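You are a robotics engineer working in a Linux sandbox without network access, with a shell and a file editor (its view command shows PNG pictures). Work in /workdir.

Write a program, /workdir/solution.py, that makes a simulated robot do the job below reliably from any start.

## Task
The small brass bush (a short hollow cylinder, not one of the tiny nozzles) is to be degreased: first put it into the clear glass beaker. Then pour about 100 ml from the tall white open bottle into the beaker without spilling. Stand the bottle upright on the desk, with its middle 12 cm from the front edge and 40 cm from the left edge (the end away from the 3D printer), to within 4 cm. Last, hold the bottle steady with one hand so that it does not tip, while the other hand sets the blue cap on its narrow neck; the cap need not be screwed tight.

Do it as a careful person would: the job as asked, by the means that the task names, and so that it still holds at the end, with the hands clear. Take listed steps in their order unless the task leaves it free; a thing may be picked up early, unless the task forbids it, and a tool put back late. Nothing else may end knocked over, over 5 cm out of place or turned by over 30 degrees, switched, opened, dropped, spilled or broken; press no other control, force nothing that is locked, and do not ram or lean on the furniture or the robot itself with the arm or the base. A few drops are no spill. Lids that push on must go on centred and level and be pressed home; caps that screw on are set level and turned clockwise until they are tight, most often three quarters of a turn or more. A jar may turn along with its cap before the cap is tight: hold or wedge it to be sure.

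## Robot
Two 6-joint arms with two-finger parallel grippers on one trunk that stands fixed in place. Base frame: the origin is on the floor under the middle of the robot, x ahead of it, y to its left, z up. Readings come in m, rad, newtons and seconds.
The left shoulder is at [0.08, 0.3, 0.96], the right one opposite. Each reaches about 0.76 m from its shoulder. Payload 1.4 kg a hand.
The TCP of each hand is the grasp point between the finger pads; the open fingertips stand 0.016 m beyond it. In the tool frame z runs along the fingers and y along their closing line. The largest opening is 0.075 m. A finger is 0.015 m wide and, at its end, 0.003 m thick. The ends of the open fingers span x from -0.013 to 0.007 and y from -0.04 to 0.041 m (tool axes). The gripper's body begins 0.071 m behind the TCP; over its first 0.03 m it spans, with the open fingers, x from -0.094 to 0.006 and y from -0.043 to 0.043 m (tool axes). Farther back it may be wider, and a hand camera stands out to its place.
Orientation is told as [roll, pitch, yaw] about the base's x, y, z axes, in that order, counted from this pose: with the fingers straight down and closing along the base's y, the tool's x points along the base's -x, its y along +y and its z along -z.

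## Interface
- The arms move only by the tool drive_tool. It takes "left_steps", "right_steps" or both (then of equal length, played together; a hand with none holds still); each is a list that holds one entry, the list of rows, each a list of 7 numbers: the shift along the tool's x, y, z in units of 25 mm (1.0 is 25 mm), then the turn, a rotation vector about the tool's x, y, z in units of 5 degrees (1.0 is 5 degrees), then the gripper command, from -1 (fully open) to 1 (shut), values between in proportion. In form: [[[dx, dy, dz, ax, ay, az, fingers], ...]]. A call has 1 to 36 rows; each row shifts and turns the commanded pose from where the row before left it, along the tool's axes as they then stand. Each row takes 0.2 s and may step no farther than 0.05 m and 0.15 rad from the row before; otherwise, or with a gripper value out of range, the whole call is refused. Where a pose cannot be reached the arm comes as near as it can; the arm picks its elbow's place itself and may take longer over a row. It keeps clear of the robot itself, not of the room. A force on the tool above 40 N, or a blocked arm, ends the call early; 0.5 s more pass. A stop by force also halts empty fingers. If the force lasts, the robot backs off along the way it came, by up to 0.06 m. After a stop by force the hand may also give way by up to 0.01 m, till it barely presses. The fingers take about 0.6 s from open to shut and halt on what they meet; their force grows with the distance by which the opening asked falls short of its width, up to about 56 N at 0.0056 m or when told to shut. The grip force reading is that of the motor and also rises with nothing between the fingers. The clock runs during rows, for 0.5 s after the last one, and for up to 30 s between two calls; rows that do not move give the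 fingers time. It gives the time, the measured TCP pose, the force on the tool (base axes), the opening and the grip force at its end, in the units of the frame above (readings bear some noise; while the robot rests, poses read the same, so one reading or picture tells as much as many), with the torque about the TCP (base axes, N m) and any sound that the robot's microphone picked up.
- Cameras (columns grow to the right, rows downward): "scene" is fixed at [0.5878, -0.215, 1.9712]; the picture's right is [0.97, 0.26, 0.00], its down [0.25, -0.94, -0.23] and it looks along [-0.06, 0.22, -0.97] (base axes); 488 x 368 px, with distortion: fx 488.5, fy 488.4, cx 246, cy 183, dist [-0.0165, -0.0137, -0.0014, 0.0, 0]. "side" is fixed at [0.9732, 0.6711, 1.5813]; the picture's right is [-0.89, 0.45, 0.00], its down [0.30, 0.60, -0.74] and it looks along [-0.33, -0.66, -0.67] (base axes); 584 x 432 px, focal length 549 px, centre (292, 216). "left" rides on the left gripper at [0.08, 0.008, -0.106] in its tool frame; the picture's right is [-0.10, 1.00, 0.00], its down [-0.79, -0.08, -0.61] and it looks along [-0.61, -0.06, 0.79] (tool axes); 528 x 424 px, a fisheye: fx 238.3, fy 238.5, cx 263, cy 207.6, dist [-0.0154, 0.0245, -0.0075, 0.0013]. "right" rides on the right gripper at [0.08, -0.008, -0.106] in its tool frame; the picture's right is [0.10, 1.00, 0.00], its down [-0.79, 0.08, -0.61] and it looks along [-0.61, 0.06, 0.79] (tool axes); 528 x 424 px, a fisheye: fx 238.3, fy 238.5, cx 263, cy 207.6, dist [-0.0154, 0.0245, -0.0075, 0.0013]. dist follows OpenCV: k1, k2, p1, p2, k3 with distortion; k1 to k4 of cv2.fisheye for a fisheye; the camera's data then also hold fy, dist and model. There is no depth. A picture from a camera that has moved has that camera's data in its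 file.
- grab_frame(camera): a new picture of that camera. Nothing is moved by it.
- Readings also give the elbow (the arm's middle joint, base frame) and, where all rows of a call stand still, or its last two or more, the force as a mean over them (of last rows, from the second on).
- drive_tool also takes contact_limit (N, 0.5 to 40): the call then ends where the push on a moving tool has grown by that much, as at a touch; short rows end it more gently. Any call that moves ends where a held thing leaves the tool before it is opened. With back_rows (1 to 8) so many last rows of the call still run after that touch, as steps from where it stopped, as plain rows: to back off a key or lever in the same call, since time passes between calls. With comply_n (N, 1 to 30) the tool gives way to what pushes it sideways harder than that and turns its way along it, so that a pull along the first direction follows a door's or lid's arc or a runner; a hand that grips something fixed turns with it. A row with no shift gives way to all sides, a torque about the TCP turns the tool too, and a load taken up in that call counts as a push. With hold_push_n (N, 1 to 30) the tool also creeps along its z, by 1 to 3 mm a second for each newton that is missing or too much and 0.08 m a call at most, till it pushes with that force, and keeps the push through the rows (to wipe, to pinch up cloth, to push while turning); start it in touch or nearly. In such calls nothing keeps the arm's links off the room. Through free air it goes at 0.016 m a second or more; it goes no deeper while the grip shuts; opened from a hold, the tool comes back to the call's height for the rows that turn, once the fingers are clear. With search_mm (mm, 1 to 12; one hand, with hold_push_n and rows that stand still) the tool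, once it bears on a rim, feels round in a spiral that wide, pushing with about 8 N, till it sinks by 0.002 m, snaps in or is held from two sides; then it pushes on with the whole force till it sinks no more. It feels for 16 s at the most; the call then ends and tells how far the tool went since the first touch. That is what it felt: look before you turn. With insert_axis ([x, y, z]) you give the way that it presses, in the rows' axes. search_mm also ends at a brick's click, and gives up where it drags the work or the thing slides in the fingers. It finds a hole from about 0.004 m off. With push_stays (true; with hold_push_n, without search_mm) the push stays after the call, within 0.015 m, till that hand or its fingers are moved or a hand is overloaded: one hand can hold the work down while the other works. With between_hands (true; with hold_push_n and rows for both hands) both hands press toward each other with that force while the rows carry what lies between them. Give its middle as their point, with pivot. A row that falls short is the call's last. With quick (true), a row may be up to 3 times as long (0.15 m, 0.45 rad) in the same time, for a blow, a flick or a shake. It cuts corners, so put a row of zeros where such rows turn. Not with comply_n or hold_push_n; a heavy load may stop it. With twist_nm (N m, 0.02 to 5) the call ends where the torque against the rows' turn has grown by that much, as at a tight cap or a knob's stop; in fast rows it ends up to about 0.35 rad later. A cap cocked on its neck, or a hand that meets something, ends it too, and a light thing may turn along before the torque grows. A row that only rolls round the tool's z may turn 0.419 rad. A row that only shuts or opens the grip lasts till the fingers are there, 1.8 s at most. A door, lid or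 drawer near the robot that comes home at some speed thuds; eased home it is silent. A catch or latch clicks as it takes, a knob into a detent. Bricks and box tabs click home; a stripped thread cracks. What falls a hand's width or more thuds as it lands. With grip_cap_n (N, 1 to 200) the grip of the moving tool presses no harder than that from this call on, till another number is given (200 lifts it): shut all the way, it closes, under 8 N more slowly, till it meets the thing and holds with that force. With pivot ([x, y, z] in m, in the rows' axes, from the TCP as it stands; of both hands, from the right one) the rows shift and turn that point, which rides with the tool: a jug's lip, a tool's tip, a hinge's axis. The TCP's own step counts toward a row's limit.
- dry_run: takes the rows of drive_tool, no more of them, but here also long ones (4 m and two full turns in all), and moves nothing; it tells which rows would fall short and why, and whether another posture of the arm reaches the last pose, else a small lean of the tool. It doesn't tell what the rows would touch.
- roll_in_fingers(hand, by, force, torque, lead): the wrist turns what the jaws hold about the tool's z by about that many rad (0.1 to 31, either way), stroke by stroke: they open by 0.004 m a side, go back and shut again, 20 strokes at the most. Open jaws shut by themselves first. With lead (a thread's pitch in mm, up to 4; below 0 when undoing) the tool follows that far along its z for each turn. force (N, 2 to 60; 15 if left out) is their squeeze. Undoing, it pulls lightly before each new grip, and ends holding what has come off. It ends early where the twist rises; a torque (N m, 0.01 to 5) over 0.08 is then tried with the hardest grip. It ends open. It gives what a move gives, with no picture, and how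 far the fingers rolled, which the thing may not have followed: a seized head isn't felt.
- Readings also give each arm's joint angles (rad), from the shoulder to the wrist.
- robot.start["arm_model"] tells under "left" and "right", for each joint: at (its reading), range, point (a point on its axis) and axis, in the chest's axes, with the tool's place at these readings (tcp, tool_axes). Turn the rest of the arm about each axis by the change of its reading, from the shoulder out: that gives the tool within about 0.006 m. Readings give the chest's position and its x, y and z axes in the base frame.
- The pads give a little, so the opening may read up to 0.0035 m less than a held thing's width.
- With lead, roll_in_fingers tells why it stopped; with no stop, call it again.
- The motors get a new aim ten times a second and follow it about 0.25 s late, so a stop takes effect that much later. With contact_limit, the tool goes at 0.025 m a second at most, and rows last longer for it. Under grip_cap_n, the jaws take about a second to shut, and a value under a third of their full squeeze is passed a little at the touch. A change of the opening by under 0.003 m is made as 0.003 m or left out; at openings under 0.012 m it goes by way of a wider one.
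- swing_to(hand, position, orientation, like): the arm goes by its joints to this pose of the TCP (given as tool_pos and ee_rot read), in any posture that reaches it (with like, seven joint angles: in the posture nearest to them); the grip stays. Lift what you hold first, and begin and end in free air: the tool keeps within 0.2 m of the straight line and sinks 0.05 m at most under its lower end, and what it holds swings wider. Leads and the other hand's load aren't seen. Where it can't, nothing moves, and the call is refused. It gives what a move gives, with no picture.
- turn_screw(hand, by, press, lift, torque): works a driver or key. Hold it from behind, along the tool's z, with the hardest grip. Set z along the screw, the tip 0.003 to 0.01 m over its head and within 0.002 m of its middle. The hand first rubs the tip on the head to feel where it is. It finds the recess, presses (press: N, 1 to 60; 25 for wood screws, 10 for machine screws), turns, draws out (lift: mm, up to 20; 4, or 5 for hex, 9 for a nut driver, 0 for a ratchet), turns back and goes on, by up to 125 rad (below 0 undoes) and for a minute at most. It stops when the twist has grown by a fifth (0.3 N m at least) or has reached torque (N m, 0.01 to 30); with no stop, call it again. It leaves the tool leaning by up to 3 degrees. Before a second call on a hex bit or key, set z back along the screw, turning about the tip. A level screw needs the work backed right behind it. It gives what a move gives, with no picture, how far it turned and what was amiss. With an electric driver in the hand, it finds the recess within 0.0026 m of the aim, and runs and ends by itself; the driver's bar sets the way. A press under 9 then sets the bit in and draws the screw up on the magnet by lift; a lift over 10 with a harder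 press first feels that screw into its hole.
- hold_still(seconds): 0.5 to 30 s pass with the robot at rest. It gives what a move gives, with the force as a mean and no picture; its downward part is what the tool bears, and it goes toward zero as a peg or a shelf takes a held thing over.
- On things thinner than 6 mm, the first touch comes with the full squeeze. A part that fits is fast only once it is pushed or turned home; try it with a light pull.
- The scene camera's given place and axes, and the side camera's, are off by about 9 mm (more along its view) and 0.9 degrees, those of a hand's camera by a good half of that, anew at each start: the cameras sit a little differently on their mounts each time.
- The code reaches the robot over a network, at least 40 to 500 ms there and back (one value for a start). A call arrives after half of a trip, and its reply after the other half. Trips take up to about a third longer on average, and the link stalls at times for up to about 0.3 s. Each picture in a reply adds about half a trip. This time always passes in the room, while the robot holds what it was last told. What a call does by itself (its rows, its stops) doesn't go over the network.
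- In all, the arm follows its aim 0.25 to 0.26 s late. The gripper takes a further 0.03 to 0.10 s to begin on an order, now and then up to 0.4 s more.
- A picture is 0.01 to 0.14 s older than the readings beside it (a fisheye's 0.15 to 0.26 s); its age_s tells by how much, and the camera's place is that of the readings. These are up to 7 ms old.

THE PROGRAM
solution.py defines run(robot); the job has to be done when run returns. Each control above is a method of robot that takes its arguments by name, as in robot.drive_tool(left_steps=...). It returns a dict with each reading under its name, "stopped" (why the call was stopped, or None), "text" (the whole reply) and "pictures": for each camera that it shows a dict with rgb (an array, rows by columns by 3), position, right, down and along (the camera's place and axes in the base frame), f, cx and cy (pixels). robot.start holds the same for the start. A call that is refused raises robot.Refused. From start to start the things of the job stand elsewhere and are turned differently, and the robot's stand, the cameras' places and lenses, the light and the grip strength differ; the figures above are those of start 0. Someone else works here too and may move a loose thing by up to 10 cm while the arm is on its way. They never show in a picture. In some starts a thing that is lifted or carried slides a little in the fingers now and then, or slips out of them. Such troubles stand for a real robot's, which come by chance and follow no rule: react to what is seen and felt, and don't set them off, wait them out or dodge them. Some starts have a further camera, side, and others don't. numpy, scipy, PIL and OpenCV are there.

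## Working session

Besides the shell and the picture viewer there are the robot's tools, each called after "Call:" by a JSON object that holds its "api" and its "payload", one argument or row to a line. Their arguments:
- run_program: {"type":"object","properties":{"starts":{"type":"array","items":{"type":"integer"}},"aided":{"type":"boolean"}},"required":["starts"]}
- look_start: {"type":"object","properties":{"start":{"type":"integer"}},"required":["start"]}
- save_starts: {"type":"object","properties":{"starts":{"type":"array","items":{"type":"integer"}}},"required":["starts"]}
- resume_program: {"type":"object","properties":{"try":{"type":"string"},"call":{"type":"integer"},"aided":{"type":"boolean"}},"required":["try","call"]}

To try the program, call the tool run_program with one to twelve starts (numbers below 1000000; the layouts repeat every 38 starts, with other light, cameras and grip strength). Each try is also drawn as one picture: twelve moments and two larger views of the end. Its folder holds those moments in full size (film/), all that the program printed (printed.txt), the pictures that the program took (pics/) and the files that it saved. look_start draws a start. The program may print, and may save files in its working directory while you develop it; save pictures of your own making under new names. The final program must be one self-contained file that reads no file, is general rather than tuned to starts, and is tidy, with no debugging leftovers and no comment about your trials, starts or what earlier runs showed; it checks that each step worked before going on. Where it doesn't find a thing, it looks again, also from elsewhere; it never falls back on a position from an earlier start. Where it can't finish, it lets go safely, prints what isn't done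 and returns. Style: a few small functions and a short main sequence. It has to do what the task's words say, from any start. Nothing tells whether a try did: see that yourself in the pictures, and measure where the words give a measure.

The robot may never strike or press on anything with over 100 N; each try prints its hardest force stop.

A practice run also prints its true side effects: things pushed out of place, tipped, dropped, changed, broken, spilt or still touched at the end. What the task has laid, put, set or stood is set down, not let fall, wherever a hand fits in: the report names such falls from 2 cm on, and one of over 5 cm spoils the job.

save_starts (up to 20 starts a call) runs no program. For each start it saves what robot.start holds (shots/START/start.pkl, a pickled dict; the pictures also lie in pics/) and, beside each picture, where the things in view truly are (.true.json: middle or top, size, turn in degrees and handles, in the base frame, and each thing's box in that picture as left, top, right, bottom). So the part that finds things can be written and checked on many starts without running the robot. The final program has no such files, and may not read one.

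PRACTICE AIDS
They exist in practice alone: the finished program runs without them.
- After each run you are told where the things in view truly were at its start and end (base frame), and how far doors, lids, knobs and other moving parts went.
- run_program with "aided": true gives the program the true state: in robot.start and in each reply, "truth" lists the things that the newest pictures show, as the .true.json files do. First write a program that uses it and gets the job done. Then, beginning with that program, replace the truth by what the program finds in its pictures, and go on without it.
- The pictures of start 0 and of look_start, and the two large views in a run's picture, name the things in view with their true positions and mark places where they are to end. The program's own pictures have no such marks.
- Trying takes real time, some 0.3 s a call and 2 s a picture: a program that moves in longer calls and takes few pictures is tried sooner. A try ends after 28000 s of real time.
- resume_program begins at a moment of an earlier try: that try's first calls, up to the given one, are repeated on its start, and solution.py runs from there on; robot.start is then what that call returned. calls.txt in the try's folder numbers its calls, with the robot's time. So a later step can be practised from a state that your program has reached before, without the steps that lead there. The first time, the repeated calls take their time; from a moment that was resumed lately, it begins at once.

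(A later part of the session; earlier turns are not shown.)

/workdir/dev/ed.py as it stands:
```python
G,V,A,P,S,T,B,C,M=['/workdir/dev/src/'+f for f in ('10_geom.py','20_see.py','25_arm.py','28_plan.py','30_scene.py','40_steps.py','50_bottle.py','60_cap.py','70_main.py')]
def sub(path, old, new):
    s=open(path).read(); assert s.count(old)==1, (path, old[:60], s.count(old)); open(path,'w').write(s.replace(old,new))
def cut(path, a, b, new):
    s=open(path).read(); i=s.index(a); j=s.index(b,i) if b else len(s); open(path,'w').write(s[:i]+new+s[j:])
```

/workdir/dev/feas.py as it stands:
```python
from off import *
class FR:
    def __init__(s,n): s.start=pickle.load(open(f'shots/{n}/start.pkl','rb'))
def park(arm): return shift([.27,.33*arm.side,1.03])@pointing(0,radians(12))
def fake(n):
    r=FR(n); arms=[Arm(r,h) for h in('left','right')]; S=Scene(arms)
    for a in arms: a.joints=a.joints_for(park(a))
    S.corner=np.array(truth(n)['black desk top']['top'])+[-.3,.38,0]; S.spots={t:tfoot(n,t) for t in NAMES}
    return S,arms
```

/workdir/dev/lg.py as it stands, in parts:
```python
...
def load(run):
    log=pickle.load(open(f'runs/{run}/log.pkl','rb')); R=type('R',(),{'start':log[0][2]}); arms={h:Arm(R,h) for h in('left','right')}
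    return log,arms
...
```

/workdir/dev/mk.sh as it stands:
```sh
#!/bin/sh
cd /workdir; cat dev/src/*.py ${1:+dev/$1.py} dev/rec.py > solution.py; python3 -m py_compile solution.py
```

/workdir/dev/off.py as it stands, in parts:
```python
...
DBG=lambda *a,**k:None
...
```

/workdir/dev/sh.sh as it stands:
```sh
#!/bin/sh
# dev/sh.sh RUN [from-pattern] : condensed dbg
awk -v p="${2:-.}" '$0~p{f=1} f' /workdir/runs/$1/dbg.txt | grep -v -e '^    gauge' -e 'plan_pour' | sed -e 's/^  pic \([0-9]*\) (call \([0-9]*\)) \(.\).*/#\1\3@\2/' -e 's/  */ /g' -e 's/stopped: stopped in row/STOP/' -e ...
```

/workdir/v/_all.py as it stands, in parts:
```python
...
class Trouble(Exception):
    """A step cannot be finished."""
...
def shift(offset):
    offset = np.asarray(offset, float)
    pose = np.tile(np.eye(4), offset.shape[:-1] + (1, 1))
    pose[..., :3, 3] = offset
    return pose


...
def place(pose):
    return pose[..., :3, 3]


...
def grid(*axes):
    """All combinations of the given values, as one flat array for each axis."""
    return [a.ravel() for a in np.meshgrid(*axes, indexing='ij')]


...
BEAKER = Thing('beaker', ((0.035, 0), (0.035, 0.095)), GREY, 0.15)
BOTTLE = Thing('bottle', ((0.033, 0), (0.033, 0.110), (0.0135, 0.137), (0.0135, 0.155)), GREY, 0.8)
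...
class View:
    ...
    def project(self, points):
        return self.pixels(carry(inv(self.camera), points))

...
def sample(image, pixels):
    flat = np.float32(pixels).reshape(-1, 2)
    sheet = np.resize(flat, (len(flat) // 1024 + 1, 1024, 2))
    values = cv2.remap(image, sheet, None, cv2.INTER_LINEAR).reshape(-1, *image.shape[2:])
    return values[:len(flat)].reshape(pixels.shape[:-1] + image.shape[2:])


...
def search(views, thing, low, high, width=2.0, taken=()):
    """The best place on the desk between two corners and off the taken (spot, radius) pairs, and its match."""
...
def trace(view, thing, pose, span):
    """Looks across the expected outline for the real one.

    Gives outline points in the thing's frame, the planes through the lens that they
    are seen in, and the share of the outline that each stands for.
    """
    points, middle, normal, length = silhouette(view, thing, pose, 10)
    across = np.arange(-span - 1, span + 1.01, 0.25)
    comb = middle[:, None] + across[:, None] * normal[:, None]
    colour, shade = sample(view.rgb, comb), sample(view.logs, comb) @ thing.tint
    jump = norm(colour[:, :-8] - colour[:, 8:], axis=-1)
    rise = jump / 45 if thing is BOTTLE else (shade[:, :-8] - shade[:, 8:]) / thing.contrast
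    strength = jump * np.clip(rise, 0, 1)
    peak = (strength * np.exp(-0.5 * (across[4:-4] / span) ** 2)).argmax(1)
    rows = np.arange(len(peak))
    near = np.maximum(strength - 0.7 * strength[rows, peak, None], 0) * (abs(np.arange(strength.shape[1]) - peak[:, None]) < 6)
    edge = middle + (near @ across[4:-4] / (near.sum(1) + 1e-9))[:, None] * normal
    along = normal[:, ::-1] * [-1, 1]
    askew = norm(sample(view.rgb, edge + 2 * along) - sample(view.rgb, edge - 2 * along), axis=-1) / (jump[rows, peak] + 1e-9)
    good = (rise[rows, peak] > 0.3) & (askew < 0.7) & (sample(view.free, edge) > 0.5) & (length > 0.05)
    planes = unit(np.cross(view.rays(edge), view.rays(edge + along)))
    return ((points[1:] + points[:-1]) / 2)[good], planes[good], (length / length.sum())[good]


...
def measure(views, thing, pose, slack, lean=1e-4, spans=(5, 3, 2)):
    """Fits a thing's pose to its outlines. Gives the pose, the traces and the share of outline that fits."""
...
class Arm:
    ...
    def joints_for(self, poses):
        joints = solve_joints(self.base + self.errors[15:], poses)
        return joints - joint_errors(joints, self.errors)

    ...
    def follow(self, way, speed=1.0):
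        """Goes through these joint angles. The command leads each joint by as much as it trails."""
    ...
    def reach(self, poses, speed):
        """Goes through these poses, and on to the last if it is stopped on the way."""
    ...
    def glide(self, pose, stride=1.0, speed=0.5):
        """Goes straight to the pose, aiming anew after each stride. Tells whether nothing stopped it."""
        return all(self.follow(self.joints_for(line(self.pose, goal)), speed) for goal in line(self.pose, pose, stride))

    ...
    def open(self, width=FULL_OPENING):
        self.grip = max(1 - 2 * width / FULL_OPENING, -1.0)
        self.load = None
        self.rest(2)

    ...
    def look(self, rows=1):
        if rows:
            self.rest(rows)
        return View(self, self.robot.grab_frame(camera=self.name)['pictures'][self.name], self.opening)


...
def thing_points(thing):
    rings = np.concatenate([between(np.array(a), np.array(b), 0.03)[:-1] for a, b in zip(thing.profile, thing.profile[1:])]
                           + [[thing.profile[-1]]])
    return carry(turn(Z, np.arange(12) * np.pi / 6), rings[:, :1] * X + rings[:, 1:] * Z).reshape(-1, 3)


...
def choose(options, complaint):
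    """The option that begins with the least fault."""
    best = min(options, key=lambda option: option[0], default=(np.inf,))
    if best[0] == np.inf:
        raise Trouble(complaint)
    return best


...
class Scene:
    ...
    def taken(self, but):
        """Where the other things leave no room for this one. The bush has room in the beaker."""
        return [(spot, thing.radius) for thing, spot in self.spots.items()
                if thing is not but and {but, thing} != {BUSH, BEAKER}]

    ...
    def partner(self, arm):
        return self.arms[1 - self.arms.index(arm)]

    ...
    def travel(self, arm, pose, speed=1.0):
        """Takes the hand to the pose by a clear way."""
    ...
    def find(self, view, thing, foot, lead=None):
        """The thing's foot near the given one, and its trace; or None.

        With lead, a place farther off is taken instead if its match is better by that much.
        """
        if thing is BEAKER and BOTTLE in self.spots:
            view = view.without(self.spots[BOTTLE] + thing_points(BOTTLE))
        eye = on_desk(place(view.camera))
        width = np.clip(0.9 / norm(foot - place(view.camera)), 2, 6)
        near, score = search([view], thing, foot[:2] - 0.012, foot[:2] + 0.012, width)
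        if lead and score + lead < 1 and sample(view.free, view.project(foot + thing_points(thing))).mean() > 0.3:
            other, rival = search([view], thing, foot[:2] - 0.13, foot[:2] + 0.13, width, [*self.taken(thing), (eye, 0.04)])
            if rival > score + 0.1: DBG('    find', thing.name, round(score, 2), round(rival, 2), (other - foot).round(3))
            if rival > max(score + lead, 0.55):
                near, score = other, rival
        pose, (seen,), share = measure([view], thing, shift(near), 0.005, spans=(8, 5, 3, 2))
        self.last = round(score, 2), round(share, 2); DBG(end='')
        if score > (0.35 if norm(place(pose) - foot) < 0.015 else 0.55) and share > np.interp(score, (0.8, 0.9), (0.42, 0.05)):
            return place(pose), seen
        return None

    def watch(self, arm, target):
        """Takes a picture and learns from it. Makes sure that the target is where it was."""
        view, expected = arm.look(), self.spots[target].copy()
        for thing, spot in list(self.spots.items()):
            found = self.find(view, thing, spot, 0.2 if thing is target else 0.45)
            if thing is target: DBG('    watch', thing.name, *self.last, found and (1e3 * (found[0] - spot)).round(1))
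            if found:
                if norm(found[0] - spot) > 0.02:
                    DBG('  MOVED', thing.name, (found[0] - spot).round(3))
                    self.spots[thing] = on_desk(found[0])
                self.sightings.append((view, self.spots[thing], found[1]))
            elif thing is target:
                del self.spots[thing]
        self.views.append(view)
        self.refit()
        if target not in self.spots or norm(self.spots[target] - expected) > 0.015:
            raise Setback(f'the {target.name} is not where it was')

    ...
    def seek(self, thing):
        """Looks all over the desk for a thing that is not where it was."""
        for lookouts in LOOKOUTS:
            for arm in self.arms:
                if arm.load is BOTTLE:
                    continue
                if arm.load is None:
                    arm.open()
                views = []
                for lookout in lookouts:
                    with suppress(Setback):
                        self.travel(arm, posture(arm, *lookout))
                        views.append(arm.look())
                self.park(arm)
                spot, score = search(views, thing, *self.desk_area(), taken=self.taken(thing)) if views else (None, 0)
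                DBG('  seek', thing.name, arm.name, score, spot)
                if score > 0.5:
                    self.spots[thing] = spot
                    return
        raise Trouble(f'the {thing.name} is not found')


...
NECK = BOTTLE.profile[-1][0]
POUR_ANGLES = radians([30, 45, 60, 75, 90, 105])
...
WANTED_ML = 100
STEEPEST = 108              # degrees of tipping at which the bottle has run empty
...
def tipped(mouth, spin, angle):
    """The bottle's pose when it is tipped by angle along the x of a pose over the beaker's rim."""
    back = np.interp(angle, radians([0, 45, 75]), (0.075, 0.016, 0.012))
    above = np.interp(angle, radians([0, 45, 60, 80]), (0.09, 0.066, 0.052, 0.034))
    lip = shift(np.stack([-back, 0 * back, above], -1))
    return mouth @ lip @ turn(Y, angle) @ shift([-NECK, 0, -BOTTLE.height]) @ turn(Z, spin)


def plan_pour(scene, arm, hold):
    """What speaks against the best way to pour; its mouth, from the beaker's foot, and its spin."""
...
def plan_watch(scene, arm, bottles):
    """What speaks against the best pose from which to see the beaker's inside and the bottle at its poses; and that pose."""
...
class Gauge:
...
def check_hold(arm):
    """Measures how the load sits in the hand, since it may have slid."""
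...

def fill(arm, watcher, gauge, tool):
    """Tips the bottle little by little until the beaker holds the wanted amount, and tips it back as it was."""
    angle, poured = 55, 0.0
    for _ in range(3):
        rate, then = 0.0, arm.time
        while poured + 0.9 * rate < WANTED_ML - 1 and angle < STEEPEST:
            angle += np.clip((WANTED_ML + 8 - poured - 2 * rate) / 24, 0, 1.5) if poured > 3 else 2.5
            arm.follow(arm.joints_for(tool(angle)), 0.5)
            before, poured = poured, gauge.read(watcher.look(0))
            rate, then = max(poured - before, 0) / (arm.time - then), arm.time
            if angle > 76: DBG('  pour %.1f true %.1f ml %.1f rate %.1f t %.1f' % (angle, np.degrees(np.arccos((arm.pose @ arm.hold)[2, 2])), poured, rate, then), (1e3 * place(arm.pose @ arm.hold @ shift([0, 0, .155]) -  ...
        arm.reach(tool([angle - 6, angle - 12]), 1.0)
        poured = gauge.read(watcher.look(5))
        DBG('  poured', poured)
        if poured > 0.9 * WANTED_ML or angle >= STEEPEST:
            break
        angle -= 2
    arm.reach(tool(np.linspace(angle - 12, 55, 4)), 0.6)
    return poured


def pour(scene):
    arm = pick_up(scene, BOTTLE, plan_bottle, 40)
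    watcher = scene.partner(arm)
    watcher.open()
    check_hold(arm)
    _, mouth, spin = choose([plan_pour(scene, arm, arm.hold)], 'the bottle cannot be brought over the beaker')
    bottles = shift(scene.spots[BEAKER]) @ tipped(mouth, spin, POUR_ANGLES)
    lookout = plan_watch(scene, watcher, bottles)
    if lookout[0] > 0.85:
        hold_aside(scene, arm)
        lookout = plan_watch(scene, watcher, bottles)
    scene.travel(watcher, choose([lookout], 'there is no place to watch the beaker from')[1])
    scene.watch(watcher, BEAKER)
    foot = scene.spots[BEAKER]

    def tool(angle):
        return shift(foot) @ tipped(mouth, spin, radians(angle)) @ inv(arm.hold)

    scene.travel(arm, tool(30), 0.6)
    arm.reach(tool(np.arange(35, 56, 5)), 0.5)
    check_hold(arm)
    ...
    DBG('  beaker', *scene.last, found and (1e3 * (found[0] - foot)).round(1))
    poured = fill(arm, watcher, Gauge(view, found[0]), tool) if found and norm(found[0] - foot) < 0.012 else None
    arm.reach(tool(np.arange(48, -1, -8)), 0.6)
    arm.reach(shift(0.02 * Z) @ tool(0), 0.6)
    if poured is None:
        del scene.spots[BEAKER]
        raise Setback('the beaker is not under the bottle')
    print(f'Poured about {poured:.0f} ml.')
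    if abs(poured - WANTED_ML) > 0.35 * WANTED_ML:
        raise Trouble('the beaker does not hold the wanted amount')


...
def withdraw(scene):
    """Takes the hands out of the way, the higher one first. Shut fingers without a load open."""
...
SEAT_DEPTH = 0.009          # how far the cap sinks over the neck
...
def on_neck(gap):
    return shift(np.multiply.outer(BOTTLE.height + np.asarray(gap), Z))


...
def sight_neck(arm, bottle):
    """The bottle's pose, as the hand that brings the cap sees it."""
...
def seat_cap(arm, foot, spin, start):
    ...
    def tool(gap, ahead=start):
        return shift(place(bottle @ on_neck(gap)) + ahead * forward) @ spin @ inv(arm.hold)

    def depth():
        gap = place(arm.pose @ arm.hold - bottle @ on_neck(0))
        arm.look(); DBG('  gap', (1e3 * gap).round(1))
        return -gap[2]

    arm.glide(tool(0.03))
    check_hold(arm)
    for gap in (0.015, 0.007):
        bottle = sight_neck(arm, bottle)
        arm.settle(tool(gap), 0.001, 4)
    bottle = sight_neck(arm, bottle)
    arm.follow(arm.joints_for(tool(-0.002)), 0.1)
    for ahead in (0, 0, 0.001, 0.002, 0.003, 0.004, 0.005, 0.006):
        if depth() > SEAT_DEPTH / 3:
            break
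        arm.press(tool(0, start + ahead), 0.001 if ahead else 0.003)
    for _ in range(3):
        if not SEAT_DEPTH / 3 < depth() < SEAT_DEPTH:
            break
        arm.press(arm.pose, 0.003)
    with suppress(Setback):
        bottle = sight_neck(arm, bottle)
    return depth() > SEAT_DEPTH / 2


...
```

```bash
cd /workdir && python3 - <<'E'
import sys; sys.path.insert(0,'dev')
from ed import *
sub(V,"jump / 45","jump / 30")
cut(S,"        near, score = search([view], thing, foot[:2] - 0.012","    def watch(",'''        near, score = search([view], thing, foot[:2] - 0.012, foot[:2] + 0.012, width)
        places = [(near, score)]
        if lead and score + lead < 1 and sample(view.free, view.project(foot + thing_points(thing))).mean() > 0.3:
            other, rival = search([view], thing, foot[:2] - 0.13, foot[:2] + 0.13, width, [*self.taken(thing), (eye, 0.04)])
            if rival > score + 0.1: DBG('    find', thing.name, round(score, 2), round(rival, 2), (other - foot).round(3))
            if rival > max(score + lead, 0.55):
                places.insert(0, (other, rival))
        for start, score in places:
            pose, (seen,), share = measure([view], thing, shift(start), 0.005, spans=(8, 5, 3, 2))
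            self.last = round(score, 2), round(share, 2); DBG(end='')
            enough = np.interp(score, (0.8, 0.9), (0.42 if lead else 0.25, 0.05))      # a toppled thing has another outline
            if score > (0.35 if norm(place(pose) - foot) < 0.015 else 0.55) and share > enough:
                return place(pose), seen
        return None

''')
sub(S,"if norm(found[0] - spot) > 0.02:","if norm(found[0] - spot) > (0.02 if thing is target else 0.03):")
sub(S,"                if score > 0.5:\n                    self.spots[thing] = spot","                if score > 0.56:\n                    self.spots[thing] = spot")
cut(B,"def fill(","def pour(",'''def capacity(angle):
    """The most millilitres that stay in the bottle when it is tipped by so many degrees."""
    x, y, z = grid(*[np.arange(-0.0325, 0.033, 0.001)] * 2, np.arange(0.002, BOTTLE.height, 0.002))
    inside = np.hypot(x, y) < np.interp(z, *np.transpose(BOTTLE.profile)[::-1]) - 0.001
    over_lip = (z - BOTTLE.height) * np.cos(radians(angle)) - (x - NECK) * np.sin(radians(angle))
    return 0.002 * np.clip(0.5 - over_lip[inside] / 0.001, 0, 1).sum()


def fill(arm, watcher, gauge, tool):
    """Tips the bottle little by little until the beaker holds the wanted amount, and tips it back as it was."""
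    angle, poured, content = 55, 0.0, 0.0

    def read(rows):
        """The gauge's reading, or what must have run out of the bottle by now if that is more."""
        nonlocal content
        seen = gauge.read(watcher.look(rows))
        content = 0.0 if seen < 10 else content or seen + capacity(angle)
        if angle > 76: DBG('    seen %.1f least %.1f content %.0f' % (seen, content - capacity(angle), content))
        return max(seen, content - capacity(angle))

    for _ in range(3):
        rate, then = 0.0, arm.time
        while poured + 0.9 * rate < WANTED_ML - 1 and angle < STEEPEST:
            angle += np.clip((WANTED_ML + 8 - poured - 2 * rate) / 24, 0, 1.5) if poured > 3 else 2.5
            arm.follow(arm.joints_for(tool(angle)), 0.5)
            before, poured = poured, read(0)
            rate, then = max(poured - before, 0) / (arm.time - then), arm.time
            if angle > 76: DBG('  pour %.1f true %.1f ml %.1f rate %.1f t %.1f' % (angle, np.degrees(np.arccos((arm.pose @ arm.hold)[2, 2])), poured, rate, then), (1e3 * place(arm.pose @ arm.hold @ shift([0, 0, .155]) - tool(angle) @ arm.hold @ shift([0, 0, .155]))).round(1))
        arm.reach(tool([angle - 6, angle - 12]), 1.0)
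        poured = read(5)
        DBG('  poured', poured)
        if poured > 0.9 * WANTED_ML or angle >= STEEPEST:
            break
        angle -= 2
    arm.reach(tool(np.linspace(angle - 12, 55, 4)), 0.6)
    return poured


''')
cut(B,"    watcher = scene.partner(arm)\n    watcher.open()","    scene.watch(watcher, BEAKER)",'''    watcher = scene.partner(arm)
    watcher.open()
    withdraw(scene)
    check_hold(arm)
    _, mouth, spin = choose([plan_pour(scene, arm, arm.hold)], 'the bottle cannot be brought over the beaker')
    bottles = shift(scene.spots[BEAKER]) @ tipped(mouth, spin, POUR_ANGLES)
    scene.travel(watcher, choose([plan_watch(scene, watcher, bottles)], 'there is no place to watch the beaker from')[1])
''')
sub(B,"    if abs(poured - WANTED_ML) > 0.35 * WANTED_ML:\n        raise Trouble('the beaker does not hold the wanted amount')","    if poured < 0.65 * WANTED_ML:\n        raise Trouble('too little has run into the beaker')")
E
python3 - <<'E'
import sys; sys.path.insert(0,'/workdir/dev')
from off import *
t=time.time(); print([(a,round(capacity(a))) for a in (60,70,75,78,80,82,84,86,88,90,92,94,96,100,104,108)],(time.time()-t)/16)
E
sh dev/sh.sh 021_start135 | grep -n "" | sed -n '88,185p' | cut -c1-190
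```

```text
[(60, 371), (70, 325), (75, 279), (78, 243), (80, 217), (82, 191), (84, 166), (86, 140), (88, 115), (90, 92), (92, 69), (94, 49), (96, 31), (100, 11), (104, 4), (108, 1)] 0.015000224113464355
88: true cap est-true [-0.6 2.7 3.3] tilt 3 cap-neck [-3 1 11.5] 0
89:#52l@264  neck [0.7 2 1.2] 0.64 cap off [-2.7 -1.4 9.9] elbow 47.0
90: true cap est-true [1.6 3.6 2.3] tilt 2 cap-neck [-2 1 9.5] 0
91:#53l@269  neck [1.3 1.9 -1.1] 0.6 cap off [-1 -2.3 8] elbow 48.0
92: true cap est-true [1.4 3.9 4.1] tilt 2 cap-neck [1 2 0.5] 0
93:#54l@272  gap [1.7 -1 0.8]
94: true cap est-true [1.3 3.9 3.6] tilt 1 cap-neck [1 2 0.5] 0
95:#55l@275  gap [1.8 -1.2 0.6]
96: true cap est-true [0.9 3.5 3.4] tilt 2 cap-neck [-1 4 0.5] 0
97:#56l@278  gap [-0.7 0.5 0.1]
98: true cap est-true [0.2 2.6 2.9] tilt 3 cap-neck [-1 5 1.5] 0
99:#57l@281  gap [-1.5 0.8 1.6]
100: true cap est-true [0 2.3 2.5] tilt 2 cap-neck [1 3 1.5] 0
101:#58l@284  gap [0.5 -1.6 1.5]
102: true cap est-true [-0.4 1.9 2.6] tilt 2 cap-neck [1 3 1.5] 0
103:#59l@287  gap [-0.1 -2 1.3]
104: true cap est-true [-1.1 1.8 2.2] tilt 2 cap-neck [2 2 0.5] 0
105:#60l@290  gap [0.3 -3 -0.2]
106: true cap est-true [-1 1.4 3.2] tilt 2 cap-neck [2 1 -0.5] 0
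107:#61l@293  gap [0.3 -4.4 -0.1]
108: true cap est-true [-1 1.4 2.9] tilt 2 cap-neck [2 0 -0.5] 0
109:#62l@296  gap [0.4 -5.4 -0.4]
110: true cap est-true [-1 1.4 2.9] tilt 2 cap-neck [2 0 -0.5] 0
111:#63l@298  neck [-2.4 -1.7 -0.5] 0.56 cap off [2.6 -3.9 0.2] elbow 49.0
112: true cap est-true [-1 1.3 2.9] tilt 2 cap-neck [2 0 -0.5] 0
113:#64l@300  gap [2.6 -3.9 0.2]
114: forward [0 -1 -0]
115: true cap est-true [1.1 3.9 3.8] tilt 2 cap-neck [-2 4 23.5] 0
116:#65l@303  hold [0 -0.4 0.1] [-0.1 -0.6 0.1] 0.25
117: true cap est-true [0.8 3.9 3.8] tilt 2 cap-neck [-2 4 23.5] 0
118:#66l@305  neck [1.3 4.5 3.8] 0.6 cap off [-1.5 1.4 23] elbow 45.0
119: true cap est-true [0.4 3.2 2.8] tilt 2 cap-neck [1 8 21.5] 0
120:#67l@311  neck [-1.1 0.4 -0.1] 0.64 cap off [1.5 4.5 20.1] elbow 46.0
121: true cap est-true [1.2 4.2 3.1] tilt 3 cap-neck [-1 9 7.5] 0
122:#68l@317  neck [1.1 0.6 0.3] 0.61 cap off [-1 5.9 7.1] elbow 50.0
123: true cap est-true [0.4 3.2 2.8] tilt 3 cap-neck [0 10 0.5] 0
124:#69l@320  gap [-0.9 5.8 -0.2]
125: true cap est-true [0.5 4.1 3.2] tilt 2 cap-neck [2 7 0.5] 0
126:#70l@323  gap [1.5 3.7 -1]
127: true cap est-true [0.9 3.4 2.8] tilt 1 cap-neck [2 7 0.5] 0
128:#71l@326  gap [1.7 2.9 -1.2]
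129: true cap est-true [0 2.9 2.6] tilt 2 cap-neck [1 9 0.5] 0
130:#72l@329  gap [-0.2 5.6 -1.4]
131: true cap est-true [-0.3 2.6 2.5] tilt 2 cap-neck [1 9 0.5] 0
132:#73l@332  gap [-0.6 5.2 -1.5]
133: true cap est-true [-1.6 2.2 1.9] tilt 3 cap-neck [2 8 1.5] 0
134:#74l@335  gap [-0.9 3.9 -0.9]
135: true cap est-true [-1.6 1.4 1.5] tilt 3 cap-neck [3 8 1.5] 0
136:#75l@338  gap [0.2 3.1 -1.6]
137: true cap est-true [-1.9 1.2 1.8] tilt 3 cap-neck [4 7 1.5] 0
138:#76l@341  gap [0.8 1.9 -1.1]
139: true cap est-true [-1.9 1.3 1.5] tilt 3 cap-neck [4 6 1.5] 0
140:#77l@344  gap [0.8 1.1 -1.8]
141: true cap est-true [-2 1.3 1.5] tilt 3 cap-neck [4 6 1.5] 0
142:#78l@346  neck [-3.1 -1.7 -1.3] 0.59 cap off [3.5 2.5 -0.1] elbow 49.0
143: true cap est-true [-2 1.2 1.5] tilt 3 cap-neck [4 6 1.5] 0
144:#79l@348  gap [3.5 2.5 -0.1]
145: forward [-0 -1 -0]
146: true cap est-true [-1.6 1.7 3] tilt 4 cap-neck [2 3 19.5] 0
147:#80l@351  hold [0.3 0.2 -0.3] [0.5 0.7 -0.6] 0.3
148: true cap est-true [-1.4 1.9 3] tilt 4 cap-neck [2 3 19.5] 0
149:#81l@353  neck [-0.9 2.6 3.3] 0.59 cap off [2.2 1.7 18.7] elbow 40.0
150: true cap est-true [-0.1 2.6 2.6] tilt 2 cap-neck [-2 5 11.5] 0
151:#82l@359  neck [0.4 2.4 0.1] 0.62 cap off [-1.5 1.9 11.2] elbow 50.0
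152: true cap est-true [0.5 3.8 2.4] tilt 2 cap-neck [1 5 7.5] 0
153:#83l@365  neck [1.4 0.8 -0.5] 0.58 cap off [0.5 2.2 7.5] elbow 51.0
154: true cap est-true [1.1 3.2 3.5] tilt 2 cap-neck [1 6 0.5] 0
155:#84l@368  gap [1.1 2.6 0.7]
156: true cap est-true [1.4 3.8 3.2] tilt 1 cap-neck [1 5 0.5] 0
157:#85l@371  gap [1.3 2.2 0.3]
158: true cap est-true [0.4 3.6 3.2] tilt 1 cap-neck [2 5 0.5] 0
159:#86l@374  gap [1.4 2 0.5]
160: true cap est-true [0.5 3.5 2.9] tilt 2 cap-neck [-1 7 -0.5] 0
161:#87l@377  gap [-1.6 3.9 0.1]
162: true cap est-true [-0.3 2.9 2.9] tilt 2 cap-neck [0 6 0.5] 0
163:#88l@380  gap [-1.5 2.3 1.1]
164: true cap est-true [-1.3 2.3 2.3] tilt 2 cap-neck [4 5 0.5] 0
165:#89l@383  gap [1.8 0.7 0.8]
166: true cap est-true [-1.6 1.8 3.1] tilt 2 cap-neck [4 5 0.5] 0
167:#90l@386  gap [1.5 0.2 0.3]
168: true cap est-true [-1.8 0.9 3.2] tilt 1 cap-neck [5 2 0.5] 0
169:#91l@389  gap [2.2 -3.8 0.4]
170: true cap est-true [-1.5 1.3 3.1] tilt 2 cap-neck [3 2 0.5] 0
171:#92l@392  gap [0.6 -3.3 0.2]
172: true cap est-true [-1.5 1.2 3.1] tilt 2 cap-neck [3 2 0.5] 0
173:#93l@394  neck [-2.6 -1.5 0] 0.58 cap off [2.9 -1.9 0.2] elbow 52.0
174: true cap est-true [-1.6 1.2 3.1] tilt 2 cap-neck [3 2 0.5] 0
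175:#94l@396  gap [2.9 -1.9 0.2]
176:SETBACK the cap does not sink over the neck
177: plan_steady 0.51 (array([71, 85]), np.float64(0.104))
178: plan_steady 0.51 (array([71, 85]), np.float64(0.104))
179:#95r@406  watch bottle 0.52 0.74 [-0.8 0.9 -0.1]
180:#96r@411  glance bottle 0.54 0.73 [-0.1 0.6 0.4] elbow 135.0
181: at [0.1 -0 0.7]
182:#97r@416  glance bottle 0.54 0.68 [0 -0.2 -0.3] elbow 136.0
183: at [-0.1 -1.2 0.1]
184: forward [0.03 -1 -0]
185: true cap est-true [-0.4 2.1 2.9] tilt 2 cap-neck [-3 0 23.5] 0
```

```bash
cd /workdir && cat > dev/t34.py <<'E'
# cap seating: bias of the sighted gap along/across the line of sight, sweeps needed
import re,glob,sys,numpy as np
num=lambda s:np.array([float(x) for x in s.split()])
for d in sorted(sum((glob.glob('runs/%s*'%a) for a in sys.argv[1:]),[])):
    try: L=open(d+'/dbg.txt').read().split('\n')
    except: continue
    f=t=None; B=[]; sweeps=[]; 
    for l in L:
        if 'forward' in l: f=num(re.search(r'\[(.*)\]',l)[1]); s=np.array([-f[1],f[0],0]); sweeps.append([]); el=0
        m=re.search(r'cap-neck \[(.*?)\]',l)
        if m: t=num(m[1])
        m=re.search(r'cap off \[(.*?)\] elbow (\S+)',l)
        if m and t is not None and f is not None and -3<t[2]<12: e=t-num(m[1]); B.append([e@f,e@s,e[2]]); el=m[2]
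        if l.strip().startswith('gap') and t is not None and sweeps: sweeps[-1].append('%d,%d%s'%(round(t@f),round(t@s),'*' if t[2]<-3 else ''))
    if B:
        print(d[5:8],d[14:].rjust(3),'true-est fwd,lat,z',np.mean(B,0).round(1),np.std(B,0).round(1),'el',el,len(sweeps))
        for w in sweeps[:4]: print('       ',' '.join(w))
E
python3 dev/t34.py 018 019 020 021
```

```text
018  40 true-est fwd,lat,z [ 2.6  0.1 -1.2] [0. 0. 0.] el 56.0 1
        2,0 2,1* 2,1* 2,1* 1,0* 1,0*
018  45 true-est fwd,lat,z [ 3.1  0.4 -1.2] [1.3 0.5 0.8] el 73.0 12
        2,0 2,0 3,1 3,1 4,1 4,1 6,2 6,2 7,2 8,1 8,1 8,1 3,-3 3,-3
        3,1 3,1 3,1 2,0 2,0 2,1 4,2 5,3 6,2 6,2 6,2 6,1 1,-3 1,-3
        4,0 4,0 4,0 4,0 4,0 4,0 4,0 5,1 5,1 6,-1 7,-1 7,-1 6,-1 6,-1
        4,0 4,0 4,0 3,-1 2,2 2,2 3,2 5,2 7,2 8,2 8,1 6,0 3,-1 2,-1
018  48 true-est fwd,lat,z [-3.2 -0.   1.3] [0. 0. 0.] el 58.0 1
        -2,1 -1,0 -1,0 -2,0 -1,-1 -1,-2 -1,-2 2,0 2,1 2,1 2,1 2,1 1,1* 0,0*
018  63 true-est fwd,lat,z [-3.  -0.   0.2] [0. 0. 0.] el 52.0 1
        -1,1 -1,1 -1,1* -1,1* -1,1* 0,0* 0,0*
018  68 true-est fwd,lat,z [-3.1  0.6 -0.2] [0. 0. 0.] el 35.0 1
        -3,0 0,0* 0,0* 0,0*
018  92 true-est fwd,lat,z [-0.6 -0.2 -0.2] [0. 0. 0.] el 88.0 1
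        -1,0 -1,1* -1,1* -1,0* 1,2* 1,2*
021 118 true-est fwd,lat,z [-0.8 -1.   1.1] [0. 0. 0.] el 41.0 1
        -1,-1 -1,-1 -1,-1* 0,1* -1,1*
021 122 true-est fwd,lat,z [ 0.3 -0.7 -0.4] [0. 0. 0.] el 48.0 1
        1,0 0,0* 0,0* 0,0* -1,0* -1,0*
021 126 true-est fwd,lat,z [ 0.6 -1.2  0.9] [0. 0. 0.] el 39.0 1
        -1,-2 1,-1* 1,-1* 1,-1* -1,0* -1,1*
021 131 true-est fwd,lat,z [-1.6 -0.4  1.3] [0. 0. 0.] el 76.0 1
        -1,1 -1,0* -1,0* -1,0* -1,1* -1,1*
021 132 true-est fwd,lat,z [-2.4  0.4  0.6] [0. 0. 0.] el 33.0 1
        0,1* 0,1* 0,1* 0,1*
021 133 true-est fwd,lat,z [-3.7  0.5  0.3] [0.1 0.1 0.2] el 45.0 1
        -3,0 -1,2 -1,1* -1,1* -1,1* -1,1* 0,0*
021 134 true-est fwd,lat,z [-2.7 -1.6  0.2] [0. 0. 0.] el 47.0 1
        -1,-1 -1,1* -1,1* -1,1* -1,1* -1,1*
021 135 true-est fwd,lat,z [-3.3 -0.2  0.5] [0.4 0.5 0.8] el 48.0 4
        -2,1 -2,1 -4,-1 -5,-1 -3,1 -3,1 -2,2 -1,2 0,2 0,2
        -10,0 -7,2 -7,2 -9,1 -9,1 -8,2 -8,3 -7,4 -6,4 -6,4
        -6,1 -5,1 -5,2 -7,-1 -6,0 -5,4 -5,4 -2,5 -2,3 -2,3
        -1,-1 -1,0 -1,0 -1,0* -1,0* 0,1*
021 137 true-est fwd,lat,z [0.4 0.8 0.9] [0. 0. 0.] el 55.0 1
        -1,0 -1,-1 0,0* 0,0* 0,0*
```

```bash
cd /workdir && python3 - <<'E'
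import sys; sys.path.insert(0,'dev')
from ed import *
cut(C,"    def depth():","    arm.glide(tool(0.03))",'''    def depth():
        nonlocal bottle
        with suppress(Setback):
            bottle = sight_neck(arm, bottle)
        DBG('  gap', (1e3 * place(arm.pose @ arm.hold - bottle @ on_neck(0))).round(1))
        return place(bottle @ on_neck(0) - arm.pose @ arm.hold)[2]

''')
sub(C,"""    with suppress(Setback):
        bottle = sight_neck(arm, bottle)
    return depth() > SEAT_DEPTH / 2""","    return depth() > SEAT_DEPTH / 2")
E
grep -H "TRUE MOVE" runs/01[6-9]*/dbg.txt runs/02*/dbg.txt | cut -c1-120 | awk -F: '{c[$1]++; if(c[$1]<=3) print}' | head -40; ls runs | cut -d_ -f1 | uniq -c | tr '\n' ' '
```

```text
runs/016_start9/dbg.txt:  TRUE MOVE beaker [-35 11 0] [0.534 0.1 0.797] 0
runs/016_start9/dbg.txt:  TRUE MOVE bottle [1 -8 1] [0.576 -0.101 0.829] 3
runs/016_start9/dbg.txt:  TRUE MOVE cap [-569 -284 -212] [0.576 -0.313 0.017] 90
runs/017_start47/dbg.txt:  TRUE MOVE brass bush [11 -12 0] [0.722 0.052 0.758] 0
runs/017_start47/dbg.txt:  TRUE MOVE beaker [-11 2 0] [0.558 0.091 0.797] 0
runs/017_start47/dbg.txt:  TRUE MOVE beaker [-18 5 0] [0.54 0.096 0.797] 0
runs/017_start54/dbg.txt:  TRUE MOVE brass bush [87 15 0] [0.804 -0.017 0.758] 0
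runs/017_start68/dbg.txt:  TRUE MOVE cap [-15 -2 0] [0.578 0.028 0.758] 0
runs/018_start47/dbg.txt:  TRUE MOVE brass bush [2 -13 0] [0.713 0.051 0.758] 0
runs/018_start68/dbg.txt:  TRUE MOVE bottle [11 -2 0] [0.531 -0.05 0.827] 0
runs/018_start68/dbg.txt:  TRUE MOVE bottle [3 -10 1] [0.534 -0.06 0.828] 0
runs/018_start73/dbg.txt:  TRUE MOVE brass bush [80 3 0] [0.782 0.041 0.758] 0
runs/021_start129/dbg.txt:  TRUE MOVE brass bush [61 -73 0] [0.818 0.152 0.758] 0
runs/021_start131/dbg.txt:  TRUE MOVE brass bush [-30 2 0] [0.738 0.223 0.758] 0
runs/021_start136/dbg.txt:  TRUE MOVE brass bush [-4 20 0] [0.563 0.155 0.758] 90
      1 003       1 004       1 005       3 006       1 007       2 008      10 009       1 010       1 011       3 012       2 013       4 014       8 015       7 016       8 017       8 018       1 019       1 020      12 021       8 mock 
```

```bash
cd /workdir && cat > dev/t35.py <<'E'
import pickle,glob,sys,os,numpy as np
for d in sorted(sum((glob.glob('runs/%s*'%a) for a in sys.argv[1:]),[])):
    if not os.path.exists(d+'/log.pkl'): continue
    log=pickle.load(open(d+'/log.pkl','rb')); first={}; out=[]
    for i,(n,k,r) in enumerate(log):
        seen={}
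        for t in r.get('truth',[]):
            if 'centre' not in t: continue
            seen.setdefault(t['name'],[]).append(np.array(t['centre']))
        for nm,cs in seen.items():
            if len(cs)>1 or nm in('lab beaker','alcohol bottle','alcohol bottle cap'): continue
            c=cs[0]
            if nm=='brass bush' and r.get('time',0)>50: continue
            if nm in first and np.linalg.norm(c-first[nm][0])>.02:
                out.append((nm,i,round(r['time']),first[nm][1],(c-first[nm][0]).round(3).tolist(),[np.round(r.get(h+'_tool_pos',0),2).tolist() for h in('left','right')]))
            first[nm]=(c,i)
    print(d[5:],len(first),out[:3])
E
python3 dev/t35.py 017 018 021 | cut -c1-330
```

```text
Traceback (most recent call last):
  File "/workdir/dev/t35.py", line 15, in <module>
    out.append((nm,i,round(r['time']),first[nm][1],(c-first[nm][0]).round(3).tolist(),[np.round(r.get(h+'_tool_pos',0),2).tolist() for h in('left','right')]))
                           ~^^^^^^^^
KeyError: 'time'
```

```bash
cd /workdir && sed -i "s/seen={}/seen={}; tm=r.get('time',tm if i else 0); lastr=r if 'left_tool_pos' in r else lastr/; s/r.get('time',0)>50/tm>50/; s/round(r\['time'\])/round(tm)/; s/r.get(h+'_tool_pos',0)/lastr.get(h+'_tool_pos',0)/" dev/t35.py && python3 dev/t35.py 017 018 021 | cut -c1-330
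```

```text
017_start38 23 [('pennant key tag', 102, 154, 82, [0.092, -0.021, 0.0], [[0.27, 0.33, 1.03], [0.58, -0.15, 0.84]]), ('pennant key tag', 199, 280, 108, [-0.092, 0.021, 0.0], [[0.27, 0.33, 1.03], [0.57, -0.09, 0.88]]), ('sticky note', 276, 368, 275, [0.003, -0.021, -0.001], [[0.27, 0.32, 1.03], [0.55, -0.13, 0.86]])]
017_start47 19 []
017_start48 22 [('brass nozzle', 182, 262, 69, [-0.027, -0.022, 0.0], [[0.27, 0.33, 1.03], [0.45, -0.38, 0.88]])]
017_start51 24 [('pennant key tag', 47, 86, 46, [0.092, -0.021, 0.0], [[0.7, 0.07, 0.85], [0.27, -0.33, 1.03]]), ('pennant key tag', 95, 145, 73, [-0.092, 0.021, 0.0], [[0.27, 0.33, 1.04], [0.27, -0.33, 1.03]])]
017_start54 19 [('brass nozzle', 44, 81, 17, [0.027, 0.022, 0.0], [[0.27, 0.33, 1.03], [0.67, -0.06, 0.84]])]
017_start63 21 []
017_start68 18 []
017_start73 20 []
018_start40 21 []
018_start45 20 [('brass nozzle', 441, 635, 18, [-0.027, -0.022, 0.0], [[0.27, 0.33, 1.03], [0.27, -0.32, 1.03]])]
018_start47 18 []
018_start48 22 []
018_start63 21 []
018_start68 21 [('pennant key tag', 130, 226, 117, [0.092, -0.021, 0.0], [[0.79, 0.09, 0.87], [0.65, -0.13, 0.95]]), ('pennant key tag', 228, 371, 181, [-0.092, 0.021, 0.0], [[0.53, -0.05, 0.85], [0.27, -0.33, 1.03]])]
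018_start73 20 []
018_start92 21 []
021_start118 23 []
021_start119 20 [('pennant key tag', 41, 88, 38, [0.092, -0.021, 0.0], [[0.27, 0.33, 1.03], [0.66, -0.07, 0.84]]), ('pennant key tag', 91, 159, 65, [-0.092, 0.021, 0.0], [[0.27, 0.33, 1.03], [0.27, -0.33, 1.03]]), ('pennant key tag', 170, 305, 139, [0.092, -0.021, 0.0], [[0.27, 0.33, 1.02], [0.61, -0.08, 0.87]])]
021_start122 20 [('pennant key tag', 133, 224, 108, [0.092, -0.021, 0.0], [[0.61, 0.13, 0.97], [0.47, -0.25, 0.89]]), ('pennant key tag', 237, 381, 136, [-0.092, 0.021, 0.0], [[0.27, 0.33, 1.03], [0.27, -0.33, 1.03]])]
021_start126 24 [('pennant key tag', 171, 234, 170, [0.092, -0.021, 0.0], [[0.27, 0.33, 1.03], [0.67, -0.04, 0.92]]), ('pennant key tag', 176, 259, 172, [-0.092, 0.021, 0.0], [[0.52, 0.03, 0.82], [0.49, -0.32, 0.99]])]
021_start129 24 []
021_start131 27 [('pennant key tag', 61, 99, 38, [0.092, -0.021, 0.0], [[0.73, 0.22, 0.97], [0.27, -0.33, 1.03]]), ('pennant key tag', 62, 103, 61, [-0.092, 0.021, 0.0], [[0.27, 0.33, 1.03], [0.27, -0.33, 1.03]]), ('pennant key tag', 67, 115, 63, [0.092, -0.021, 0.0], [[0.74, 0.22, 0.98], [0.27, -0.33, 1.03]])]
021_start132 23 [('pennant key tag', 26, 39, 22, [0.092, -0.021, 0.0], [[0.27, 0.33, 1.03], [0.52, -0.12, 1.0]]), ('pennant key tag', 36, 53, 28, [-0.092, 0.021, 0.0], [[0.27, 0.33, 1.03], [0.27, -0.33, 1.03]]), ('pennant key tag', 194, 294, 121, [0.092, -0.021, 0.0], [[0.52, -0.06, 0.81], [0.45, -0.38, 0.88]])]
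021_start133 22 [('pennant key tag', 98, 153, 97, [0.092, -0.021, 0.0], [[0.27, 0.33, 1.03], [0.48, -0.16, 0.84]]), ('pennant key tag', 111, 170, 98, [-0.092, 0.021, 0.0], [[0.36, 0.2, 0.9], [0.52, -0.17, 0.88]]), ('brass nozzle', 223, 328, 167, [0.027, 0.022, 0.0], [[0.27, 0.33, 1.03], [0.44, -0.15, 0.86]])]
021_start134 21 []
021_start135 22 [('pennant key tag', 26, 39, 22, [0.092, -0.021, 0.0], [[0.27, 0.33, 1.03], [0.52, -0.12, 1.0]]), ('pennant key tag', 36, 52, 28, [-0.092, 0.021, 0.0], [[0.27, 0.33, 1.03], [0.27, -0.33, 1.03]]), ('brass nozzle', 247, 346, 135, [0.027, 0.022, 0.0], [[0.27, 0.33, 1.03], [0.45, -0.19, 0.86]])]
021_start136 19 []
021_start137 23 [('brass nozzle', 212, 370, 193, [0.027, 0.022, 0.0], [[0.57, -0.03, 0.88], [0.27, -0.33, 1.03]])]
```

```bash
cd /workdir && cat > dev/t36.py <<'E'
from lg import *
for run in sys.argv[1:]:
    log,arms=load(run); last=None
    for i,(n,k,r) in enumerate(log):
        if 'left_tool_pos' in r: lr=r
        for t in r.get('truth',[]):
            if t['name']=='brass bush':
                c=np.array(t['centre'])
                if last is not None and norm(c-last[0])>.03:
                    print(run,'call',last[1],'->',i,n,last[0]*1e3,c*1e3,'tilt',t.get('tilt'),t.get('turn'))
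                    for j in range(last[1],i+1):
                        q=log[j][2]
                        if 'left_tool_pos' in q: print('    ',j,log[j][0],round(q['time'],1),np.array(q['left_tool_pos'])*1e3,np.array(q['right_tool_pos'])*1e3,q.get('stopped'),[l[:60] for l in q['text'].split('\n') if 'sound' in l.lower() or 'heard' in l.lower()])
                    break
                last=(c,i)
        else: continue
        break
E
python3 dev/t36.py 021_start129 018_start73 017_start54 | cut -c1-200
```

```text
021_start129 call 47 -> 48 drive_tool [772.0 207.0 758.0] [818.0 152.0 758.0] tilt 0 None
     47 drive_tool 77.5 [709.8 228.1 823.5] [270.8 -332.3 1033.8] None []
     48 drive_tool 79.0 [718.9 227.5 811.5] [270.7 -332.3 1033.7] None []
018_start73 call 48 -> 49 drive_tool [728.0  39.0 758.0] [782.0  41.0 758.0] tilt 0 None
     48 drive_tool 81.2 [271.4 327.7 1027.2] [663.0  27.7 850.9] None []
     49 drive_tool 82.2 [271.4 327.7 1027.2] [665.8  30.2 840.7] None []
017_start54 call 49 -> 50 drive_tool [721.0 -31.0 758.0] [804.0 -17.0 758.0] tilt 0 None
     49 drive_tool 85.7 [270.0 331.2 1032.4] [680.1 -49.5 812.1] None []
     50 drive_tool 86.7 [270.0 331.4 1032.3] [688.0 -48.3 802.2] None []
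```

```bash
cd /workdir
sh dev/mk.sh && (python3 dev/mock.py 24 > v/m1.txt 2>&1 & python3 dev/mock.py 31 slip:bottle:3 > v/m2.txt 2>&1; wait); tail -n 5 v/m1.txt v/m2.txt | cut -c1-200; cat dev/t16.py dev/t19.py | head -70
```

```text
==> v/m1.txt <==
Poured about 92 ml.
  grip cap [-4.133 3.833 10.55]
  grip bottle [-0.2692 0.02549 100.6]
The job is done.
mock 24 calls 199 pics 64 cpu 67 | bush in True ml 85 goal off 6 seated True held [None, None]

==> v/m2.txt <==
                     ~~~~~~~^^^^^^^^^^^^^^^^^^^^^^^^^^^^^^^^^^^^^^^^^^^^^^^^^^^^^^^^^^^^^^^^^
  File "/workdir/solution.py", line 339, in measure
    middle = shift(Z * thing.height / 2)
                       ^^^^^^^^^^^^
AttributeError: 'NoneType' object has no attribute 'height'
# offline feasibility of the whole plan chain: python3 dev/t16.py WRIST_ERR_DEG layouts...
from feas import *
import off, builtins
def seterr(a,deg):
    e=np.zeros(18); e[3]=radians(deg)
    e[15:]=place(skeleton(a.base,a.home)[1]-arm_model(a.base,a.home,e)[1]); a.errors=e; a.joints=a.joints_for(park(a))
def go(S,a,pose,tag,out):
    r=S.space(a).route(pose,a.hand)
    if r is None: out.append('NOROUTE:'+tag)
    a.joints=a.joints_for(pose)
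def el(a,p): return int(np.degrees(a.joints_for(p)[2]))
def chain(n,deg,move=None):
    S,arms=fake(n); out=[]; F=[]
    import lg
    for a in arms: seterr(a,deg); S.views.append(View(a,a.robot.start['pictures'][a.name],.075))
    if move: move(S)
    _c=off.choose
    def ch(o,c):
        b=_c(o,c); F.append(b[0]); return b
    off.choose=ch
    try:
        a,op,way=plan_bush(S); w=shift(S.spots[BUSH])@way; ang=np.degrees(Rotation.from_matrix(way[-1][:3,:3]).as_euler('ZYZ')*[1,-1,1]+[0,np.pi,0]).round().astype(int)
        out.append('bush %.2f %s t%d r%d e%d/%d'%(F[-1],a.name[0],ang[1],ang[2],el(a,w[1]),el(a,w[2]))); a.opening=op; go(S,a,w[0],'bush',out)
        a.load,a.hold,a.opening=BUSH,inv(shift(-.003*Z)@way[-1]),.015; del S.spots[BUSH]
        f,w=plan_drop(S,a); w=shift(S.spots[BEAKER])@w; out.append('drop %.2f e%d'%(f,el(a,w[1]))); go(S,a,w[0],'drop',out); a.load=None; a.opening=.022; go(S,a,park(a),'park1',out); a.opening=.075
        a,op,way=plan_bottle(S); w=shift(S.spots[BOTTLE])@way; out.append('bottle %.2f %s'%(F[-1],a.name[0])); go(S,a,w[0],'bottle',out)
        a.load,a.hold,a.opening=BOTTLE,inv(way[-1]),.065; a.joints=a.joints_for(shift(.04*Z)@w[-1]); del S.spots[BOTTLE]; b=S.partner(a)
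        f,m,sp=plan_pour(S,a,a.hold); B=shift(S.spots[BEAKER])@tipped(m,sp,POUR_ANGLES); out.append('pour %.2f e%d'%(f,min(el(a,p@inv(a.hold)) for p in B)))
        f,p=plan_watch(S,b,B); S.travel=lambda arm,pose,speed=1:go(S,arm,pose,'aside',out)
        if f>.85: hold_aside(S,a); f,p=plan_watch(S,b,B)
        out.append('watch %.2f'%f); go(S,b,p,'watch',out); go(S,a,B[0]@inv(a.hold),'pour',out)
        a.joints=a.joints_for(shift(S.spots[BEAKER]+.02*Z)@tipped(m,sp,0.)@inv(a.hold)); go(S,b,park(b),'park2',out)
        S.travel=lambda arm,pose,speed=1:go(S,arm,pose,'aside',out); hold_aside(S,a)
        b,op,way=plan_cap(S); w=shift(S.spots[CAP])@way; out.append('cap %.2f t%d'%(F[-1],np.degrees(np.arccos(-way[-1][2,2])).round())); b.opening=op; go(S,b,w[0],'cap',out)
        b.load,b.hold,b.opening=CAP,inv(shift(-.003*Z)@way[-1]),.033; del S.spots[CAP]; go(S,b,park(b),'park3',out)
        f,w=plan_stand(S,a,a.hand,S.corner+GOAL,.012); out.append('stand %.2f'%f); go(S,a,w[0],'stand',out); S.spots[BOTTLE]=on_desk(place(w[1]@a.hold)); a.load=None; a.opening=.075
        a.joints=a.joints_for(w[2]); go(S,a,park(a),'park4',out)
        w=shift(S.spots[BOTTLE])@ch([plan_steady(S,b,b.hold)],'steady')[1]; go(S,a,w[0],'steady',out); a.joints=a.joints_for(w[-1]); a.opening=.065; f0=F[-1]
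        f,spin=plan_seat(S,b,b.hold,a.joints); p=shift(S.spots[BOTTLE])@on_neck([.03,-.009])@spin@inv(b.hold); hd=lambda p:np.degrees(np.arctan2(p[1,2],p[0,2]))
        out.append('steady %.2f seat %.2f sep %d gap %d e%d/%d'%(f0,f,hd(w[-1])-hd(p[1]),1e3*S.space(b,[BOTTLE]).gaps(b.joints_for(p),b.hand).min(),el(a,w[-1]),el(b,p[1]))); go(S,b,p[0],'seat',out)
    except Trouble as t: out.append('TROUBLE '+str(t))
    off.choose=_c
    return '%d %+d '%(n,deg)+' | '.join(out)
if __name__=='__main__':
    for n in sys.argv[2:] or range(38): print(chain(int(n),int(sys.argv[1])),flush=True)
import sys,re
lim=dict(bush=.6,drop=.3,bottle=.6,pour=.4,watch=.9,cap=.8,stand=.2,steady=.75)
for f in sys.argv[1:]:
    L=open(f).read().splitlines(); print(f,len(L))
    for l in L:
        m=re.match(r'(\d+ \S+) (.*)',l)
        if not m: print(l); continue
        bad=[p for p in m[2].split(' | ') if p.split()[0] not in lim or float(p.split()[1])>lim[p.split()[0]]]
        if bad: print(' ',m[1],' | '.join(bad))
```

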